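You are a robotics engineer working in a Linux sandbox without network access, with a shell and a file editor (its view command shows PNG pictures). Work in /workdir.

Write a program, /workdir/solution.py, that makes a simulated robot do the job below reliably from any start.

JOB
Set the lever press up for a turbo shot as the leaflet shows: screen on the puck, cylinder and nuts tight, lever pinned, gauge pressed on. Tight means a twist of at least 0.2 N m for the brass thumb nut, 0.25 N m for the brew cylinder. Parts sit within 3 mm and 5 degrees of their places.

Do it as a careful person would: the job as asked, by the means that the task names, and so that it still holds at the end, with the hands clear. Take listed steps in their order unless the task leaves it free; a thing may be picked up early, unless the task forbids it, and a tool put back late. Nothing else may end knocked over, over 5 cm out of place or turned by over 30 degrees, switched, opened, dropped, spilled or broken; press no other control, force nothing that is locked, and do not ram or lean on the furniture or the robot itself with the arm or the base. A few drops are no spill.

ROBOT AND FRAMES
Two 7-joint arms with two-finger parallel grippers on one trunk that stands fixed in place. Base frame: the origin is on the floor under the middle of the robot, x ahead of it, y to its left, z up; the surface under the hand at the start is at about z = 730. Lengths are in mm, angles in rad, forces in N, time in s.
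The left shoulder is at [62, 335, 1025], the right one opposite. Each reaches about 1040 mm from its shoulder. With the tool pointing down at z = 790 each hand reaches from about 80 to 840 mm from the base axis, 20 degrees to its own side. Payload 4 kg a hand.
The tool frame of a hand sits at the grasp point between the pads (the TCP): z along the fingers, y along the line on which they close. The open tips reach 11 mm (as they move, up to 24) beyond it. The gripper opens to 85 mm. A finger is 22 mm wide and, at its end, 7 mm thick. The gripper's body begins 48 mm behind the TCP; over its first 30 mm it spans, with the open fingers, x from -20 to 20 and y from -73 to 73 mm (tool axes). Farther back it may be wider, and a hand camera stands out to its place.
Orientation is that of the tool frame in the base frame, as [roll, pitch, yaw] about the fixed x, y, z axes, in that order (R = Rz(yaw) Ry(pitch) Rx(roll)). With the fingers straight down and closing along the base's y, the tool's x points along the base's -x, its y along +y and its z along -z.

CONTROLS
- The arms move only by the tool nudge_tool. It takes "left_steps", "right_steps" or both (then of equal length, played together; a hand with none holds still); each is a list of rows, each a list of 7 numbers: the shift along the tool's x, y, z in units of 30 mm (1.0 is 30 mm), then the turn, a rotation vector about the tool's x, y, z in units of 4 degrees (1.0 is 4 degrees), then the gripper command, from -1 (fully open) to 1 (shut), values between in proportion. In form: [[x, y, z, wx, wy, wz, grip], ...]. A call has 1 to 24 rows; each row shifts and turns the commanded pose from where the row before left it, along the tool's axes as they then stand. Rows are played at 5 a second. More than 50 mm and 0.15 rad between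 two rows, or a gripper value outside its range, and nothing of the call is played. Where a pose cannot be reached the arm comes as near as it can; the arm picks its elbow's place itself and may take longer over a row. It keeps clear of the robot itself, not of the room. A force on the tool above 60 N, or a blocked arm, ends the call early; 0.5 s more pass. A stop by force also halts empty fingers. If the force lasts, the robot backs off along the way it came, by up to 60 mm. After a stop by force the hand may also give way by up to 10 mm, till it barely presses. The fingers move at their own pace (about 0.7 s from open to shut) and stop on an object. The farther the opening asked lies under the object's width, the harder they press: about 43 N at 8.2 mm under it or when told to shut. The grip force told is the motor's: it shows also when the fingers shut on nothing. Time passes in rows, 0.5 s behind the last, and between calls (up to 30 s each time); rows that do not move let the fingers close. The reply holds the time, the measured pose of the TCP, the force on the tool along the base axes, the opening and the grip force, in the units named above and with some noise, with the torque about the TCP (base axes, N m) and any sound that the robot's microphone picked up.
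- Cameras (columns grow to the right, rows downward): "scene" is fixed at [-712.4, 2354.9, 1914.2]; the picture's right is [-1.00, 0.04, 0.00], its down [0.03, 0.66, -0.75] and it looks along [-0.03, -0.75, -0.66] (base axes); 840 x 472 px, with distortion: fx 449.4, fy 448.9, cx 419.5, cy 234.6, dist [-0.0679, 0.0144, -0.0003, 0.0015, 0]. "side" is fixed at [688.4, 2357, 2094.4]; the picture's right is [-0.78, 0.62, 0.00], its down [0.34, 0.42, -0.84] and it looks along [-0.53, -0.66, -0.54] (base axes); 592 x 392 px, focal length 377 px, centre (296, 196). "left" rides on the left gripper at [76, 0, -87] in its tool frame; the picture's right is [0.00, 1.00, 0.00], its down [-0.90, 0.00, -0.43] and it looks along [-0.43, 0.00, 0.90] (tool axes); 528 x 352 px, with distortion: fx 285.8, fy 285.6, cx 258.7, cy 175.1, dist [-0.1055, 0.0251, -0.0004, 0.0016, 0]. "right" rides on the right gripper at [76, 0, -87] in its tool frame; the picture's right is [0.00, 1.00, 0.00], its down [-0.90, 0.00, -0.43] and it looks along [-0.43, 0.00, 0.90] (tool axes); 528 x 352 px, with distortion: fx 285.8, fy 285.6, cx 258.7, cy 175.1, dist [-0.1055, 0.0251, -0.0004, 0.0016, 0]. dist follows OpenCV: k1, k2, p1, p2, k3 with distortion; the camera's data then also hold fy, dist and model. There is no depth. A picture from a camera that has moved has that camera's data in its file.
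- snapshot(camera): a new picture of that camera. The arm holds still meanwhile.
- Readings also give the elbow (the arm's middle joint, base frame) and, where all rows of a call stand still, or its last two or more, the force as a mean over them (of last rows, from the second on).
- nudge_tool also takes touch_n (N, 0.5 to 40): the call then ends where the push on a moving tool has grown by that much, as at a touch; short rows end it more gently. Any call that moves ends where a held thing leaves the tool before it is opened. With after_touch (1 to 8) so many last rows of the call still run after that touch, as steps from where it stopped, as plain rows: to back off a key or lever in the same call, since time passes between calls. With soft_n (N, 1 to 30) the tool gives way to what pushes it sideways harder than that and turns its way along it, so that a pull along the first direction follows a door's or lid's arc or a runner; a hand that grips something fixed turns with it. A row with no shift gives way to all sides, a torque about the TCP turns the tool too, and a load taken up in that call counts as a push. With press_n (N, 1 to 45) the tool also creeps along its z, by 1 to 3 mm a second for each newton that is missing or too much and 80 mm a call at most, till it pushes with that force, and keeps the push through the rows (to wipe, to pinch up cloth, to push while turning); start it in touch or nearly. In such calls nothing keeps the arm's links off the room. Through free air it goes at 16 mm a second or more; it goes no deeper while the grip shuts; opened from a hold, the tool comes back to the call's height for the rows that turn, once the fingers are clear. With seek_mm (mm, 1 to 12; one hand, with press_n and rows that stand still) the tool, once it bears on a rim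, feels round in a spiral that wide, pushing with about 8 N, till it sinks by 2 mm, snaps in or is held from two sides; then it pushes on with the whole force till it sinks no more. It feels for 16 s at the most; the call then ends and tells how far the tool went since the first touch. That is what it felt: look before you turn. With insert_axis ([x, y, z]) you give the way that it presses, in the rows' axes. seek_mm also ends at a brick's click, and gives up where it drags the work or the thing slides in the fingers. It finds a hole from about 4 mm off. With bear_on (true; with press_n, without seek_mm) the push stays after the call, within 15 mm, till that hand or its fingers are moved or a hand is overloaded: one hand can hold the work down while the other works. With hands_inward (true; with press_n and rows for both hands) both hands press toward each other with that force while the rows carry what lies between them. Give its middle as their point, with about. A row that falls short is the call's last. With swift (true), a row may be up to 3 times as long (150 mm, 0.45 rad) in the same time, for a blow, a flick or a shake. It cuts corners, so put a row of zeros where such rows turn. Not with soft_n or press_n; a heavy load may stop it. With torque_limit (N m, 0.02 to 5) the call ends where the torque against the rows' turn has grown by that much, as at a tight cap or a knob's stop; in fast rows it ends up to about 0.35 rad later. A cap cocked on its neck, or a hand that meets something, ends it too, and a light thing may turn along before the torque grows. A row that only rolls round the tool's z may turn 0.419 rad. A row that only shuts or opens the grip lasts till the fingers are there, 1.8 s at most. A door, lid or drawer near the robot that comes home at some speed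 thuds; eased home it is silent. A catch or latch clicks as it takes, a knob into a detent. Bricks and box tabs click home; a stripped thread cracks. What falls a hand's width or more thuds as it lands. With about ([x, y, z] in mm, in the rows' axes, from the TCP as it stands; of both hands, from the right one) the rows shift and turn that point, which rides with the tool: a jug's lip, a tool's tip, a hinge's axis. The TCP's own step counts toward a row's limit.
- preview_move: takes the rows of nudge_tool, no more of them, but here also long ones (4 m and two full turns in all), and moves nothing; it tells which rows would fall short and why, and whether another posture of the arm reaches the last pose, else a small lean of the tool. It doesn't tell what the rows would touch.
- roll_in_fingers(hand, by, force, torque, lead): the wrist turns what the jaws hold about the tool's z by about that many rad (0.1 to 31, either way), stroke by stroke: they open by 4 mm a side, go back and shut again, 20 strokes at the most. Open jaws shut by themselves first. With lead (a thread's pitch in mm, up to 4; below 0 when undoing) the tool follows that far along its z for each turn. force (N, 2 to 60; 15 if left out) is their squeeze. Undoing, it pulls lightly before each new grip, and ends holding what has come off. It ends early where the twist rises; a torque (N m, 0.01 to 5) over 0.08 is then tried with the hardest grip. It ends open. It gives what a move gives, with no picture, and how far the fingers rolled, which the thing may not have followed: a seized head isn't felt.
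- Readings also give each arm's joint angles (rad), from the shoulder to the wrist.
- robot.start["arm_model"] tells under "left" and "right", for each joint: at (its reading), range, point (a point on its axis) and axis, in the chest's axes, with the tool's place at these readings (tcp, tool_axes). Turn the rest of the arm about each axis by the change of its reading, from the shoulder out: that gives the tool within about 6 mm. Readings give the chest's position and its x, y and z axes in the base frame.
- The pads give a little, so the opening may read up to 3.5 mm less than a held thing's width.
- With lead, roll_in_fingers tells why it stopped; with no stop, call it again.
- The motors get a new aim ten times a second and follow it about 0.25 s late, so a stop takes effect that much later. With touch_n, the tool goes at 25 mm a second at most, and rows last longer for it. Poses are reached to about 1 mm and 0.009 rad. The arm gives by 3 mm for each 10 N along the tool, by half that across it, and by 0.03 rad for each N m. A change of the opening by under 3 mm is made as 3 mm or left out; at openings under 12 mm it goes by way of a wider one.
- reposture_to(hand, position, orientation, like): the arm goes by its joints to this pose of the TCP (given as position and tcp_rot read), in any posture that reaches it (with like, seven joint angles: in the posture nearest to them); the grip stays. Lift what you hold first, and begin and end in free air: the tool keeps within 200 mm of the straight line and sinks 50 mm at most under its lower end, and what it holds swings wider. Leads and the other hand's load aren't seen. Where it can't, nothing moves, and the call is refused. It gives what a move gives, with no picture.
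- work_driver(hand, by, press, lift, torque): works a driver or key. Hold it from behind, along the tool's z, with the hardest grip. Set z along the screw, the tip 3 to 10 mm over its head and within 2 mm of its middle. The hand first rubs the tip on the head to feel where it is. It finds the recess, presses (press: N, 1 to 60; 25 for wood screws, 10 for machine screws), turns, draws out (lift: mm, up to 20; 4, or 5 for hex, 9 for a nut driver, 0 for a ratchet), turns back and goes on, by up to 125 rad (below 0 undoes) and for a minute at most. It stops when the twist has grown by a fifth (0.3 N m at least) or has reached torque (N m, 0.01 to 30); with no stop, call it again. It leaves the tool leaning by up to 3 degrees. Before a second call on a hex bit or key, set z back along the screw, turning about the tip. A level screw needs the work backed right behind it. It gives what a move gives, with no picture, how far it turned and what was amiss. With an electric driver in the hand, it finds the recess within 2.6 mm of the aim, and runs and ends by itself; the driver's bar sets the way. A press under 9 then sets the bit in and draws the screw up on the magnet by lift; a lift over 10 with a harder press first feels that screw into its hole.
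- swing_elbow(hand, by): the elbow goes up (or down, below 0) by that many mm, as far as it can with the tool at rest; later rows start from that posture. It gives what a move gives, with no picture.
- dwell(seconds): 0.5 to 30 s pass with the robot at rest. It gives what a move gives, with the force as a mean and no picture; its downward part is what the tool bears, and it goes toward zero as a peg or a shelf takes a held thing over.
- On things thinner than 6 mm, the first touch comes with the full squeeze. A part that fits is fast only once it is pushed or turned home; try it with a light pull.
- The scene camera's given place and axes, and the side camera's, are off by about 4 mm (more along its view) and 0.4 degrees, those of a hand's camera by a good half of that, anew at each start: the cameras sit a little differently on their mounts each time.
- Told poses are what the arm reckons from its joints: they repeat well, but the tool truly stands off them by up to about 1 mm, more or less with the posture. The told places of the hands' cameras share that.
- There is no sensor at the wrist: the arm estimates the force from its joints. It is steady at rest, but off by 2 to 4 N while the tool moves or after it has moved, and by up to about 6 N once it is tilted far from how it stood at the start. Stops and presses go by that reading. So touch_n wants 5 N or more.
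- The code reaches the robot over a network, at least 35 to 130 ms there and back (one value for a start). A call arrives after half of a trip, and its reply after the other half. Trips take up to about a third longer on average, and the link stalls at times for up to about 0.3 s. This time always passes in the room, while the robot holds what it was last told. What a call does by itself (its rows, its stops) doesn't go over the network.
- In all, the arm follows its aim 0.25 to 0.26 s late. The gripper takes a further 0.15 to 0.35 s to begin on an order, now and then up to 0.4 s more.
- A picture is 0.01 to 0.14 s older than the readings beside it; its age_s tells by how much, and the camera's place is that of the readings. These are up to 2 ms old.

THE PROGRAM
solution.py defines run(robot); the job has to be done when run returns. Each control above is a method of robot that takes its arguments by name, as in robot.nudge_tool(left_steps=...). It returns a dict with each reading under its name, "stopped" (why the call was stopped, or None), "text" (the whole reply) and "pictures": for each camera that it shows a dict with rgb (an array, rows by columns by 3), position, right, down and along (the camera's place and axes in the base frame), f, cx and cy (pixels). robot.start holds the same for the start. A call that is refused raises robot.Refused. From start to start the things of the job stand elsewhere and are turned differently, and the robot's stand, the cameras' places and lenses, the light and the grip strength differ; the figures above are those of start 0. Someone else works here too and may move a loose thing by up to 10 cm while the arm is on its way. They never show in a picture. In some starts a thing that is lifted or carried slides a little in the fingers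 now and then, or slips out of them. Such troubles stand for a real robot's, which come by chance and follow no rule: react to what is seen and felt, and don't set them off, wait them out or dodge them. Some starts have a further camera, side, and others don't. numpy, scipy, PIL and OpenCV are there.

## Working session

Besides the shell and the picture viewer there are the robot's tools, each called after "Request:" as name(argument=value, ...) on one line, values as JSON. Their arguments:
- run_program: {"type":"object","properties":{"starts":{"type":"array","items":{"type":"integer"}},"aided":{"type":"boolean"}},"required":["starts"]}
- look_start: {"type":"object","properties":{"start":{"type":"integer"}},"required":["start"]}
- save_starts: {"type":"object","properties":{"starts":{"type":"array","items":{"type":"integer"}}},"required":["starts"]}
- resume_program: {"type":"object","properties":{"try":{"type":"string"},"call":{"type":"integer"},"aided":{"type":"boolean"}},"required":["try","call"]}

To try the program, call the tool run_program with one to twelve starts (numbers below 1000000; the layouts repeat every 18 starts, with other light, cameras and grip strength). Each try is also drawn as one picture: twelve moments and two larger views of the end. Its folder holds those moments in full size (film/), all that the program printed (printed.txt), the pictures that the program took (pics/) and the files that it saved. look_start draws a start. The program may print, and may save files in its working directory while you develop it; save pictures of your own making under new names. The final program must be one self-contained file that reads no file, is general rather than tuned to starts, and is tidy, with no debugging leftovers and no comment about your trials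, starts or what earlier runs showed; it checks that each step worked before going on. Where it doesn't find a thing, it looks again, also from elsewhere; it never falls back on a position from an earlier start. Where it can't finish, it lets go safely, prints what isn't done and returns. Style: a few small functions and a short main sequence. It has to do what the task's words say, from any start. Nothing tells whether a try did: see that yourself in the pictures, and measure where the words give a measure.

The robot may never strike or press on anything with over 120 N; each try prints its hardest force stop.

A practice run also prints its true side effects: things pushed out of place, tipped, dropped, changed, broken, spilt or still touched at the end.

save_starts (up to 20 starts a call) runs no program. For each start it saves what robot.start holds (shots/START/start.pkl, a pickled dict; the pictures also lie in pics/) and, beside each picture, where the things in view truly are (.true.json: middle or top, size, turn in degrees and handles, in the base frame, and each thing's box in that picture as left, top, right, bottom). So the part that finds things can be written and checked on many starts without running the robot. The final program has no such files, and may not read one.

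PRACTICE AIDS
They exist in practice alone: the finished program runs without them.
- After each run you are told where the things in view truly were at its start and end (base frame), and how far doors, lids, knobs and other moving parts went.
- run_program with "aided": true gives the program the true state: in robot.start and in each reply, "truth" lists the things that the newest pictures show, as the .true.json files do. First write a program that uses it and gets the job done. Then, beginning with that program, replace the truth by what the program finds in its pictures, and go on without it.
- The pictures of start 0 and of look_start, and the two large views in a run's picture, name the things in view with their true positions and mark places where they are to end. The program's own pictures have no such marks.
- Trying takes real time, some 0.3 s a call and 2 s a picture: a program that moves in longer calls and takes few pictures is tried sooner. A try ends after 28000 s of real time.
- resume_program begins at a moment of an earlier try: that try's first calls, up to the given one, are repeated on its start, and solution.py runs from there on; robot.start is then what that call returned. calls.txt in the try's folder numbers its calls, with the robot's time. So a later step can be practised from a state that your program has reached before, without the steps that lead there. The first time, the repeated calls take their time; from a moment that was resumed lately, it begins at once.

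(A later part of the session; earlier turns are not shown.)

```bash
cd /workdir; ls; ls src dev; wc -l src/*.py; cat solution.py
```

```text
dev
pics
runs
shots
solution.py
src
start0
v
dev:
__pycache__
aid.py
an1.py
an2.py
an3.py
an4.py
an5.py
arm0.py
b_solid_old.py
bundle.py
cam.py
camstats.py
close.py
data.py
dims.py
dry.py
dry2.py
geo.py
lib0.py
load.py
m2.pkl
models0.py
mont.py
par.sh
rv.py
sub.py
t_search.py
truth_table.py
wrap.py

src:
__pycache__
a_base.py
b_solid.py
c_parts.py
d_hand.py
e_cell.py
f_grasps.py
g_view.py
h_search.py
i_look.py
j_moves.py
k_job.py
   75 src/a_base.py
  145 src/b_solid.py
  131 src/c_parts.py
  174 src/d_hand.py
   95 src/e_cell.py
  121 src/f_grasps.py
  208 src/g_view.py
  179 src/h_search.py
  122 src/i_look.py
  272 src/j_moves.py
  143 src/k_job.py
 1665 total
import sys; sys.path.insert(0,'/workdir/dev')
import wrap
def run(robot): wrap.run(robot)
```

```bash
cd /workdir; cat src/a_base.py src/b_solid.py src/c_parts.py
```

```text
import collections
import contextlib
import copy
import functools
import itertools

import cv2
import numpy as np
from scipy.spatial.transform import Rotation


# ---------------------------------------------------------------- poses (4 x 4, mm)

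def at(x=0.0, y=0.0, z=0.0):
    pose = np.eye(4)
    pose[:3, 3] = x, y, z
    return pose


def spun(rotvec):
    pose = np.eye(4)
    pose[:3, :3] = cv2.Rodrigues(np.asarray(rotvec, float))[0]
    return pose


def rx(deg):
    return spun([np.radians(deg), 0, 0])


def ry(deg):
    return spun([0, np.radians(deg), 0])


def rz(deg):
    return spun([0, 0, np.radians(deg)])


def inv(pose):
    return np.linalg.inv(pose)


def apply(pose, points):
    return points @ pose[:3, :3].T + pose[:3, 3]


def unit(v):
    return v / np.maximum(np.linalg.norm(v, axis=-1, keepdims=True), 1e-9)


def rotvec(pose):
    return Rotation.from_matrix(pose[:3, :3]).as_rotvec()


def gap(a, b):
    """Distance (mm) and angle (degrees) between two poses."""
    return np.linalg.norm(a[:3, 3] - b[:3, 3]), np.degrees(np.linalg.norm(rotvec(inv(a) @ b)))


def between(a, b, share, extra_turns=0):
    """The pose part way from a to b, with whole turns about the vertical added."""
    pose = rz(360 * extra_turns * share) @ a @ spun(rotvec(inv(a) @ b) * share)
    pose[:3, 3] = a[:3, 3] + share * (b[:3, 3] - a[:3, 3])
    return pose


def raised(pose, mm):
    return at(z=mm) @ pose


def heading(pose):
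    return np.degrees(np.arctan2(pose[1, 0], pose[0, 0]))


def tilt(pose):
    return np.degrees(np.arccos(np.clip(pose[2, 2], -1, 1)))


# ---------------------------------------------------------------- solids

class Solid:
    """An upright prism over a rounded rectangle or a circle, perhaps bored or tapered."""

    def __init__(self, paint, half, corner, lo, hi, frame=None, bore=0.0, taper=0.0, edges="lsh"):
        self.paint, self.corner, self.lo, self.hi = paint, corner, lo, hi
        self.core = np.array(half, float) - corner
        self.frame = np.eye(4) if frame is None else frame
        self.local = inv(self.frame)
        self.bore, self.taper, self.edges = bore, taper, edges
        self.rim, self.outward = self.perimeter()

    def perimeter(self, spacing=2.5):
        points, normals = [], []
        arc = int(np.ceil(max(self.corner * np.pi / 2 / spacing, 3) - 0.3)) if self.corner else 0
        for quarter in range(4):
            turn = rz(90 * quarter)[:2, :2]
            a, b = self.core if quarter % 2 == 0 else self.core[::-1]
            side = int(np.ceil(2 * b / spacing - 0.3))
            for share in (np.arange(side) + 0.5) / max(side, 1):
                points.append(turn @ [a + self.corner, b * (2 * share - 1)])
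                normals.append(turn[:, 0])
            for angle in (np.arange(arc) + 0.5) / max(arc, 1) * np.pi / 2:
                normals.append(turn @ [np.cos(angle), np.sin(angle)])
                points.append(turn @ [a, b] + self.corner * normals[-1])
        return np.array(points), np.array(normals)

    def ring(self, z):
        flat = self.rim + self.outward * self.taper * (z - self.lo)
        return np.c_[flat, np.full(len(flat), z)]

    def distance(self, points):
        p = apply(self.local, points)
        u, v = np.abs(p[..., 0]) - self.core[0], np.abs(p[..., 1]) - self.core[1]
        across = np.hypot(np.maximum(u, 0), np.maximum(v, 0)) + np.minimum(np.maximum(u, v), 0)
        across -= self.corner + self.taper * (np.clip(p[..., 2], self.lo, self.hi) - self.lo)
        if self.bore:
            across = np.maximum(across, self.bore - np.hypot(p[..., 0], p[..., 1]))
        along = np.maximum(self.lo - p[..., 2], p[..., 2] - self.hi)
        outside = np.hypot(np.maximum(across, 0), np.maximum(along, 0))
        return outside + np.minimum(np.maximum(across, along), 0)

    def depth_crossed(self, points, eye):
        """How far the line of sight from each point to the eye runs inside the solid."""
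        p = apply(self.local, points)
        way = apply(self.local, eye) - p + 1e-7
        half = self.core + self.corner - 0.1
        a, b = ([*-half, self.lo + 0.1] - p) / way, ([*half, self.hi - 0.1] - p) / way
        flat = (way[:, :2] ** 2).sum(axis=1)
        nearest = -(p[:, :2] * way[:, :2]).sum(axis=1) / flat
        miss = ((p[:, :2] + nearest[:, None] * way[:, :2]) ** 2).sum(axis=1)
        outer, inner = (np.sqrt(np.maximum(radius**2 - miss, 0) / flat)
                        for radius in (np.hypot(*self.core) + self.corner - 0.1, self.bore * 1.02))
        enter = np.maximum(np.minimum(a, b).max(axis=1).clip(0), nearest - outer)
        leave = np.minimum(np.maximum(a, b).min(axis=1).clip(None, 1), nearest + outer)
        hollow = np.minimum(leave, nearest + inner) - np.maximum(enter, nearest - inner)
        return (leave - enter - hollow.clip(0)) * np.linalg.norm(way, axis=1)

    def outline(self, eye):
        """Points and directions of the low rim (l), sides (s), high rim (h) and bore, seen from eye."""
        eye = apply(self.local, eye)
        around = np.c_[-self.outward[:, 1], self.outward[:, 0], np.zeros(len(self.rim))]
        points, tangents = [np.zeros((0, 3))], [np.zeros((0, 3))]
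        for mark, z in (("l", self.lo), ("h", self.hi)):
            if mark in self.edges:
                points.append(self.ring(z))
                tangents.append(around)
            if self.bore and mark.upper() in self.edges:
                some = slice(None, None, 1 if self.bore > 10 else 2)
                points.append(np.c_[self.outward * self.bore, np.full(len(around), z)][some])
                tangents.append(around[some])
        if "s" in self.edges:
            count = int(np.ceil((self.hi - self.lo) / 2.5 - 0.3)) or 1
            z = self.lo + (self.hi - self.lo) * (np.arange(count) + 0.5) / count
            radius = self.corner + self.taper * (z - self.lo)
            radius_at_eye = self.corner + self.taper * (eye[2] - self.lo)
            for signs, turn in itertools.product(((1, 1), (1, -1), (-1, 1), (-1, -1)), (1, -1)):
                to_eye = eye[:2] - self.core * signs
                cosine = radius_at_eye / max(np.linalg.norm(to_eye), 1e-6)
                angle = np.arctan2(to_eye[1], to_eye[0]) + turn * np.arccos(np.clip(cosine, -1, 1))
                normal = np.array([np.cos(angle), np.sin(angle)])
                if abs(cosine) < 0.95 and (normal * signs >= 0).all():
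                    points.append(np.c_[self.core * signs + radius[:, None] * normal, z])
                    tangents.append(np.tile([*(normal * self.taper), 1], (count, 1)))
        return apply(self.frame, np.vstack(points)), np.vstack(tangents) @ self.frame[:3, :3].T

    def skin(self, spacing):
        """Evenly spread points of the surface, with their normals."""
        step = max(1, round(spacing / 2.5))
        rings = max(1, round((self.hi - self.lo) / spacing))
        walls = [self.lo + (self.hi - self.lo) * (i + 0.5) / rings for i in range(rings)]
        sideways = np.c_[self.outward, np.zeros(len(self.rim))]
        points = [self.ring(z)[i % step::step] for i, z in enumerate(walls)]
        normals = [sideways[i % step::step] for i in range(rings)]
        for z, up in ((self.lo, -1), (self.hi, 1)):
            half = self.core + self.corner + self.taper * (z - self.lo)
            counts = np.maximum(np.round(2 * half / spacing), 1).astype(int)
            axes = [h * ((np.arange(n) + 0.5) / n * 2 - 1) for h, n in zip(half, counts)]
            grid = np.array([(x, y, z) for x in axes[0] for y in axes[1]])
            grid = grid[self.distance(apply(self.frame, grid)) < 1e-6]
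            points.append(grid)
            normals.append(np.tile([0, 0, up], (len(grid), 1)))
        return apply(self.frame, np.vstack(points)), np.vstack(normals) @ self.frame[:3, :3].T


class Wire:
    """A line through these corners that shows as an edge, but hides nothing and is in nobody's way."""

    paint = None

    def __init__(self, *corners):
        points, tangents = [], []
        for a, b in itertools.pairwise(np.array(corners, float)):
            count = int(np.linalg.norm(b - a) / 2 + 0.7)
            points += [a + (b - a) * (i + 0.5) / count for i in range(count)]
            tangents += [unit(b - a)] * count
        self.edge = np.array(points), np.array(tangents)

    def outline(self, eye):
        return self.edge


def disc(paint, radius, lo, hi, frame=None, **more):
    return Solid(paint, (radius, radius), radius, lo, hi, frame, **more)


def block(paint, xs, ys, zs, corner=0.0, **more):
    half = (xs[1] - xs[0]) / 2, (ys[1] - ys[0]) / 2
    return Solid(paint, half, corner, *zs, at(sum(xs) / 2, sum(ys) / 2), **more)


def distance(solids, points):
    return np.min([solid.distance(points) for solid in solids], axis=0)


def hidden(solids, points, eye):
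    """Which points have one of the solids between them and the eye."""
    blocked = np.zeros(len(points), bool)
    for solid in solids:
        if solid.paint not in (None, "glass"):
            blocked |= solid.depth_crossed(points, eye) > 0.2
    return blocked


# ---------------------------------------------------------------- the parts
# Every part's frame has x to the right, y to the back and z up, as it sits in the finished press.

ALONG_X, ALONG_Y = ry(90), rx(-90)
SIDES = (-1, 1)
ROD_X, ROD_TOP, POST_X, HINGE_Z, NEEDLE = 100, 163, -54, 106, 220

SHAPES = {
    "base": [block("black", (-120, 120), (-78.5, 61.5), (7, 24), 12)]
    + [disc("steel", 3.7, 24, ROD_TOP, at(ROD_X * k), edges="sh") for k in SIDES],
    "scale": [block("steel", (-28.8, 28.8), (-50, 50), (0, 13.4), 7.2),
              block("grey", (-26.8, 26.8), (-22.6, 47), (13.4, 14.8), 5, edges="h"),
              block("black", (-25, 25), (-44, -28.2), (13.4, 13.9), edges="h")],
    "glass": [disc("glass", 17, 0, 14.5, taper=0.7, edges="l"),
              disc("glass", 27.4, 14.5, 61.7, taper=-0.069, bore=22.6, edges="lshH")],
    "pillar": [disc("walnut", 10.7, 0, 110, bore=4.5, edges="lshLH")],
    "bridge": [disc("red", 42.7, 0, 12, bore=31.25, edges="lshH"),
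               block("red", (POST_X - 7.7, POST_X + 7.7), (-6.25, 6.25), (12, 101), edges="s"),
               disc("red", 7.3, -6.25, 6.25, at(POST_X, 0, HINGE_Z) @ ALONG_Y, bore=3.5, edges="lshLH")]
    + [block("red", sorted((35 * k, 94 * k)), (-10.8, 10.8), (0, 12), edges="lh") for k in SIDES]
    + [disc("red", 11.9, 0, 12, at(ROD_X * k), bore=4.55, edges="lshH") for k in SIDES]
    + [block("red", sorted((6.7 * k, 12.9 * k)), (-41, -36), (12, 22.6), edges="sh") for k in SIDES],
    "nut": [disc("brass", 13.6, 0, 13.8, bore=4.1, edges="lshLH")],
    "portafilter": [disc("steel", 30.6, 0, 21, bore=27.6, edges="ls"), disc("steel", 34, 21, 25, bore=27.6),
                    disc("steel", 31.1, 25, 43.5, bore=27.7, edges="shH"),
                    block("steel", (-4.8, 4.8), (-55.5, -31), (26, 35.5), edges="lh"),
                    disc("black", 10.7, -106.5, -55.5, at(z=31.8) @ ALONG_Y),
                    disc("orange", 10.8, -140, -109, at(z=31.8) @ ALONG_Y)],
    "basket": [disc("steel", 26.6, 0, 22.7, bore=25.7, edges="ls"), disc("coffee", 25.6, 0.5, 18, edges=""),
               disc("steel", 29.8, 22.7, 23.6, bore=25.7, edges="hH")],
    "screen": [disc("grey", 24.6, 0, 1.6, edges="h")],
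    "cylinder": [disc("steel", 34.6, 0, 11.4), disc("black", 28.6, 11.4, 56, bore=22.7, edges="lshH")],
    "piston": [disc("pale", 22.3, 0, 13.8), disc("steel", 8, 13.8, 52, edges="s"),
               disc("steel", 15.1, 52, 60), disc("steel", 5.5, 60, 85.5, edges="sh")],
    "lever": [block("steel", (85, 99), (-11, 11), (-7, 7)), disc("walnut", 10.9, 99, 201, ALONG_X)]
    + [block("steel", (5, 85), sorted((7.4 * k, 11.1 * k)), (-6.8, 6.8), edges="lh") for k in SIDES]
    + [disc("steel", 7, *sorted((7.4 * k, 11.1 * k)), ALONG_Y, bore=3.5, edges="lshLH") for k in SIDES],
    "pin": [disc("brass", 7.9, -21, -7, ALONG_Y), disc("steel", 2.9, -7, 21, ALONG_Y, edges="sh")],
    "gauge": [disc("brass", 8.7, 0, 9, bore=5.6, edges="ls"), disc("steel", 19.6, 9, 20.5, edges="ls"),
              disc("pale", 18, 20.5, 22, edges="h")],
    "pads": [Wire((10.1, 42.4 * k, 10.4), (-9.2, 42.4 * k, 10.4), (-9.2, 42.4 * k, -24)) for k in SIDES]
    + [Wire(*((10.1, y * k, z) for y, z in ((45.4, 10.4), (45.4, -24.3), (50.7, -24.3), (50.7, 10.4), (42.4, 10.4))))
       for k in SIDES],
    "board": [block("wood", (-419.5, 419.5), (-159.5, 159.5), (-30, 0), 12, edges="h"),
              disc("rest", 4.8, 0, 7, at(372, 110), edges="h"), disc("rest", 12.5, 0, 11, at(365, -100), edges="")]
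    + [Solid("rest", half, 0, 0, height, at(x, y), edges="h") for x, y, half, height in (
        (-353.5, 25.5, (5, 15), 8), (-208.5, 25.5, (5, 15), 8), (140, 122, (5, 15), 12), (295, 122, (5, 15), 9),
        (60, -100.5, (8, 5.5), 12), (60, -126, (8, 6), 2), (175, -128, (8.5, 5.7), 22))],
    "leaflet": [Solid("paper", (216, 1), 0, 0, 90, rx(-31), edges="ls"),
                Solid("unseen", (222, 25), 0, 0, 320, rx(-31) @ at(0, 26), edges="")],
}
FIXTURES = ("board", "leaflet", "base")
AXES = {"glass": 2, "pillar": 2, "nut": 2, "basket": 2, "screen": 2, "cylinder": 2, "piston": 2, "gauge": 2, "pin": 1}


@functools.cache
def surface(kind, spacing):
    """Points of a part's surface, their normals and their paints."""
    skins = [(*solid.skin(spacing), solid.paint) for solid in SHAPES[kind] if solid.paint]
    return (np.vstack([np.zeros((0, 3))] + [points for points, _, _ in skins]),
            np.vstack([np.zeros((0, 3))] + [normals for _, normals, _ in skins]),
            np.array([paint for points, _, paint in skins for _ in points]))


class Part:
    def __init__(self, kind, pose=None):
        self.kind, self.pose, self.shape = kind, pose, SHAPES[kind]
        self.seat = self.last_seen = None
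        self.searches = 0
        self.solids = [solid for solid in self.shape if solid.paint]
        self.points = surface(kind, 5)[0]
        self.box = self.points.min(axis=0, initial=0) - 3, self.points.max(axis=0, initial=0) + 3
        self.middle, self.size = np.mean(self.box, axis=0), np.linalg.norm(self.box[1] - self.box[0])

    @property
    def frame(self):
        """The part's axes, through its middle."""
        return self.pose @ at(*self.middle)

    @property
    def leans(self):
        return np.abs(self.pose[2, :3]).max() < np.cos(np.radians(12))

    def play(self, mm):
        """The shifts and turns along the part's axes that move its surface by about so much."""
        half = (self.box[1] - self.box[0]) / 2
        turns = np.degrees(1.3 * mm / np.sqrt(half @ half - half**2))
        if self.kind in AXES:
            turns[AXES[self.kind]] = 1e-3
        return np.r_[mm * np.where(half > 4 * np.median(half), 3, 1), turns]

    def lose(self):
        self.last_seen, self.pose, self.seat = self.frame[:2, 3], None, None

    def top(self):
        return apply(self.pose, self.points)[:, 2].max()

    def foot(self, pose):
        """The height at which the part stands in this pose."""
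        return pose[2, 3] if self.kind in FIXTURES else apply(pose, self.points)[:, 2].min()

    def clearance(self, points, enough):
        """The least distance of these points from the part, if that is under enough."""
        p = apply(inv(self.pose), points)
        p = p[((p > self.box[0] - enough) & (p < self.box[1] + enough)).all(axis=1)]
        return min(distance(self.solids, p).min(), enough) if len(p) else enough

    def hides(self, points, eye):
        way = eye - points
        to_middle = apply(self.pose, self.middle) - points
        share = ((to_middle * way).sum(axis=1) / (way * way).sum(axis=1)).clip(0, 1)
        near = np.linalg.norm(to_middle - share[:, None] * way, axis=1) < self.size / 2
        if near.any():
            local = inv(self.pose)
            near[near] = hidden(self.solids, apply(local, points[near]), apply(local, eye))
        return near

    def outline(self, eye):
        """Points of the part's edges as seen from eye, hidden or not, and the edges' directions."""
        points, tangents = zip(*(solid.outline(apply(inv(self.pose), eye)) for solid in self.shape))
        return apply(self.pose, np.vstack(points)), np.vstack(tangents) @ self.pose[:3, :3].T

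    def patches(self, eye):
        """Points that face the eye, and their paints; steel that mirrors the table is left out."""
        points, normals, paints = surface(self.kind, 3 if self.size < 80 else 5 if self.size < 500 else 10)
        points, normals = apply(self.pose, points), normals @ self.pose[:3, :3].T
        facing = (unit(eye - points) * normals).sum(axis=1) > 0.3
        facing &= (paints != "unseen") & ((paints != "steel") | (normals[:, 2] > 0.7))
        return points[facing], paints[facing]
```

```bash
cd /workdir; cat src/d_hand.py src/e_cell.py
```

```text
# ---------------------------------------------------------------- the arms

DOWN, DOWNWARD = ry(180), np.array([0, 0, -1.0])
TABLE_Z = 730


class Trouble(Exception):
    """A step did not work out."""


class NoWay(Trouble):
    """A move could not be planned; nothing has moved."""


def tip(width):
    """How far the fingertips reach beyond the TCP."""
    return np.interp(width, [0, 15, 30, 45, 58, 72, 85], [23.9, 24.2, 23.5, 21.7, 19.2, 15.4, 10.6])


def fingers(width):
    end, y, solids = tip(width), width / 2, []
    for k in SIDES:
        solids += [block("hand", (-11, 11), sorted((k * y, k * (y + 7))), (end - 38, end)),
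                   block("hand", (-8, 8), sorted((k * (y + 7), k * (y + 14))), (end - 38, end - 4)),
                   block("hand", (-19.5, 19.5), sorted((k * (y + 2), k * (y + 31))), (end - 62, end - 35))]
    return solids


WRIST = [block("hand", (-21, 21), (-73, 73), (-95, -48)), disc("hand", 42, -150, -88),
         block("hand", (-59, -30), (-18, 18), (-124, -78)), block("hand", (30, 102), (-18, 18), (-138, -76)),
         block("hand", (33, 77), (-52, 52), (-164, -136)), disc("hand", 52, -350, -150)]
WRIST_POINTS = np.vstack([solid.skin(10 if solid.lo > -200 else 20)[0] for solid in WRIST])


@functools.cache
def finger_points(width):
    return np.vstack([solid.skin(5)[0] for solid in fingers(width)])


def signed_angle(a, b, axis):
    return np.arctan2(np.cross(a, b) @ axis, a @ b)


class Hand:
    """One arm: its readings, the pose it was last sent to, and what it holds."""

    def __init__(self, robot, side):
        self.robot, self.side, self.sign = robot, side, 1 if side == "left" else -1
        self.reading = robot.start
        model = robot.start["arm_model"][side]
        joints = np.array(model["point"])
        self.shoulder = np.array([*joints[0, :2], joints[1, 2]]) + robot.start["chest position"]
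        self.links = np.linalg.norm(np.diff([*joints[1::2], model["tcp"]], axis=0), axis=1)
        self.aim, self.width = self.pose, 85.0
        self.load = self.hold = self.grasp = None
        self.sounds = ""
        self.mount, self.home = MOUNT, at(420, 560 * self.sign, 1080) @ rz(180) @ DOWN

    def __getitem__(self, name):
        return np.array(self.reading[f"{self.side}_{name}"])

    @property
    def pose(self):
        pose = at(*self["position"])
        pose[:3, :3] = Rotation.from_euler("xyz", self["tcp_rot"]).as_matrix()
        return pose

    def points(self, width=None):
        """The hand's surface in the tool's frame: as it is now, with its load, or empty and opened to a width."""
        load = [apply(self.hold, self.load.points)] if self.load and width is None else []
        width = max(float(self["opening"]), self.width) if width is None else width
        return np.vstack([finger_points(round(width)), WRIST_POINTS, *load])

    def posture(self, pose):
        """The wrist's distance from the shoulder, and the elbow-up joint angles for a tool pose."""
        upper, fore, last = self.links
        wrist = pose[:3, 3] - last * pose[:3, 2] - self.shoulder
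        span = np.linalg.norm(wrist)
        d = np.clip(span, abs(upper - fore) + 1, upper + fore - 1)
        turn = np.arctan2(wrist[1], wrist[0])
        lift = np.arccos(wrist[2] / span) - np.arccos((upper**2 + d**2 - fore**2) / (2 * upper * d))
        bend = np.pi - np.arccos((upper**2 + fore**2 - d**2) / (2 * upper * fore))
        arm = spun([0, 0, turn]) @ spun([0, lift + bend, 0])
        hinge = unit(np.cross(arm[:3, 2], pose[:3, 2]))
        return span, np.array([-self.sign * turn, lift, 0, bend,
                               self.sign * signed_angle(arm[:3, 1], hinge, arm[:3, 2]),
                               np.arccos(np.clip(arm[:3, 2] @ pose[:3, 2], -1, 1)),
                               self.sign * signed_angle(-hinge, pose[:3, 1], pose[:3, 2])])

    def bones(self, pose):
        """Points along the arm, from the elbow to near the gripper."""
        q = self.posture(pose)[1]
        elbow = self.shoulder + (spun([0, 0, -self.sign * q[0]]) @ spun([0, q[1], 0]))[:3, 2] * self.links[0]
        wrist, palm = (pose[:3, 3] - back * pose[:3, 2] for back in (self.links[2], 200))
        return np.vstack([np.linspace(elbow, wrist, 8), np.linspace(wrist, palm, 4)])

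    def ease(self, pose):
        """How comfortably the arm reaches a pose: 1 or more is easy, below 0 is out of reach."""
        span, q = self.posture(pose)
        return min((722 - span) / 40, (span - 246) / 30, (1.98 - q[5]) / 0.2, (q[5] - 0.08) / 0.15,
                   (2.95 - abs(q[6])) / 0.5, (2.2 - abs(q[4])) / 0.4, (2.4 - abs(q[0])) / 0.4)

    def call(self, control, **arguments):
        try:
            self.reading = getattr(self.robot, control)(**arguments)
        except self.robot.Refused as refusal:
            self.aim = self.pose
            raise Trouble(f"the {self.side} arm refused a move ({refusal})") from None
        self.sounds += self.reading.get("heard") or ""
        return self.reading["stopped"]

    def track_load(self):
        self.load.pose = self.pose @ self.hold
        if self["opening"] < 3 or "left the tool" in (self.reading["stopped"] or ""):
            part, self.load = self.load, None
            part.lose()
            raise Trouble(f"the {part.kind} slipped out of the fingers")

    def follow(self, poses, widths=None, **options):
        """Sends the tool through the poses, a row each; returns why it was stopped, or None."""
        steps = list(zip(poses, widths or [self.width] * len(poses)))
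        for first in range(0, len(steps), 24):
            rows = []
            for pose, self.width in steps[first:first + 24]:
                step, self.aim = inv(self.aim) @ pose, pose
                row = [*step[:3, 3] / 30, *np.degrees(rotvec(step)) / 4, 1 - 2 * self.width / 85]
                rows.append(np.round(row, 6).tolist())
            stopped = self.call("nudge_tool", **{f"{self.side}_steps": rows}, **options)
            led = stopped or "press_n" in options or "soft_n" in options or gap(self.aim, self.pose)[0] > 12
            self.aim = between(self.aim, self.pose, 1 if led else 0.5)
            if self.load:
                self.track_load()
            if stopped:
                return stopped
        return None

    def slide(self, goal, pace=25, **options):
        return self.follow(line(self.aim, goal, pace), **options)

    def grip(self, width):
        self.follow([self.aim], [width])
        return float(self["opening"])

    def press(self, direction, force, **options):
        """Pushes along a direction of the base frame."""
        axis = self.aim[:3, :3].T @ direction
        return self.follow([self.aim] * 3, press_n=force, insert_axis=axis.tolist(), **options)

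    def reposture(self, pose):
        self.call("reposture_to", hand=self.side, position=pose[:3, 3].tolist(),
                  orientation=Rotation.from_matrix(pose[:3, :3]).as_euler("xyz").tolist(),
                  like=self.posture(pose)[1].tolist())
        self.aim = self.pose

    def route(self, a, b, pace):
        """The straight way between two poses on which the wrist stays within its range, or None."""
        for extra_turns in (0, 1, -1):
            poses = line(a, b, pace, extra_turns)
            rolls = [self.posture(pose)[1][6] for pose in [a] + poses]
            if np.abs(np.diff(rolls)).max() < 1:
                return poses if min(map(self.ease, poses)) >= min(self.ease(a), self.ease(b), 0) - 1e-6 else None
        return None


def line(a, b, pace, extra_turns=0):
    """Poses from a to b, at most pace mm and 8 degrees apart."""
    turned = rotvec(b @ inv(a))
    degrees = np.degrees(np.linalg.norm(turned + [0, 0, 2 * np.pi * extra_turns]))
    if extra_turns:
        degrees += np.degrees(np.linalg.norm(turned[:2]))
    count = int(max(gap(a, b)[0] / pace, degrees / 8)) + 1
    return [between(a, b, (i + 1) / count, extra_turns) for i in range(count)]


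# ---------------------------------------------------------------- moving among the parts

KINDS = ("board base bridge cylinder basket scale portafilter lever pillar pillar screen piston gauge nut nut pin "
         "glass leaflet").split()
OVER_LOOSE_PARTS, HOVER = 875, 50


class Cell:
    """The robot's two hands and all that is known of the things around them."""

    def __init__(self, robot):
        self.hands = [Hand(robot, "left"), Hand(robot, "right")]
        self.parts = [Part(kind) for kind in KINDS]
        self["base"].seat = np.eye(4)

    def __getitem__(self, kind):
        return next(part for part in self.parts if part.kind == kind)

    def other(self, hand):
        return self.hands[hand is self.hands[0]]

    def things(self, *but):
        return [part for part in self.parts if part.pose is not None and part not in but]

    def press(self):
        """The base and the parts that sit on it."""
        return [part for part in self.parts if part.seat is not None]

    def move_press(self, pose):
        for part in self.press():
            part.pose = pose @ part.seat

    def clearance(self, hand, poses, width=None, ignore=(), enough=25.0):
        """The room left around the hand at these poses: as it is now, or empty and opened to a width."""
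        own = hand.points(width)
        points = np.vstack([apply(pose, own) for pose in poses])
        room = min(points[:, 2].min() - TABLE_Z, enough)
        other = self.other(hand)
        near = apply(inv(other.pose), points)
        near = near[np.hypot(near[:, 0], near[:, 1]) < 140]
        if len(near):
            room = min(room, distance(WRIST + fingers(float(other["opening"])), near).min() - 3)
        for part in self.things(hand.load, *ignore):
            room = min(room, part.clearance(points[points[:, 2] < part.top() + enough], enough))
        return room

    def detours(self, hand, start, goal):
        """Corners of ways to the goal, the shorter first; long ones keep above all loose parts."""
        lowest = min(apply(pose, hand.points())[:, 2].min() - pose[2, 3] for pose in (start, goal))
        floor = OVER_LOOSE_PARTS - lowest
        if np.linalg.norm((goal - start)[:2, 3]) < 70 or min(start[2, 3], goal[2, 3]) > floor:
            yield [start, goal]
        for z in floor + np.arange(0, 440, 40):
            yield [start, *(raised(pose, max(z - pose[2, 3], 0)) for pose in (start, goal)), goal]
        random = np.random.default_rng(0)
        for _ in range(80):
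            z = floor + random.uniform(0, 350)
            middle = at(*random.uniform((300, -250), (520, 250)) + [0, 150 * hand.sign], z)
            ends = [raised(pose, max(random.uniform(floor, z) - pose[2, 3], 0)) for pose in (start, goal)]
            yield [start, ends[0], middle @ rz(random.uniform(0, 360)) @ DOWN, ends[1], goal]

    def way(self, hand, goal, pace):
        """Poses that lead to the goal and keep clear of everything."""
        rooms = [self.clearance(hand, [pose]) for pose in (hand.aim, goal)]
        if rooms[1] < 0.5:
            raise NoWay(f"the {hand.side} hand has no room at its goal")
        need, ease = min(15, min(rooms) - 1.5), min(hand.ease(hand.aim), 0)
        for corners in self.detours(hand, hand.aim, goal):
            if min(map(hand.ease, corners[1:])) < ease:
                continue
            legs = [hand.route(a, b, pace) for a, b in itertools.pairwise(corners) if max(gap(a, b)) > 1e-3]
            if all(legs):
                checks = [between(a, b, share) for a, b in itertools.pairwise(sum(legs, [hand.aim]))
                          for share in (0.5, 1)]
                if all(self.clearance(hand, checks[i::4] or [goal]) >= need for i in range(4)):
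                    return sum((leg + leg[-1:] for leg in legs), []) or [goal]
        raise NoWay(f"the {hand.side} hand finds no free way")

    def travel(self, hand, goal, again=True):
        stopped = hand.follow(self.way(hand, goal, 32 if hand.load else 45))
        if not stopped and gap(hand.pose, goal)[0] > 4 and again:
            self.travel(hand, hand.home, False)
            hand.reposture(hand.home)
            self.travel(hand, goal, False)
        elif stopped or gap(hand.pose, goal)[0] > (200 if goal is hand.home else 5):
            raise Trouble(f"the {hand.side} hand did not arrive ({stopped})")

    def park(self, hand):
        """Takes the hand out of the way, and its arm back into the plain posture."""
        if gap(hand.pose, hand.home)[0] > 10:
            self.travel(hand, hand.home)
        if not hand.load and np.abs(hand["joint angles"] - hand.posture(hand.home)[1]).max() > 0.4:
            hand.reposture(hand.home)
```

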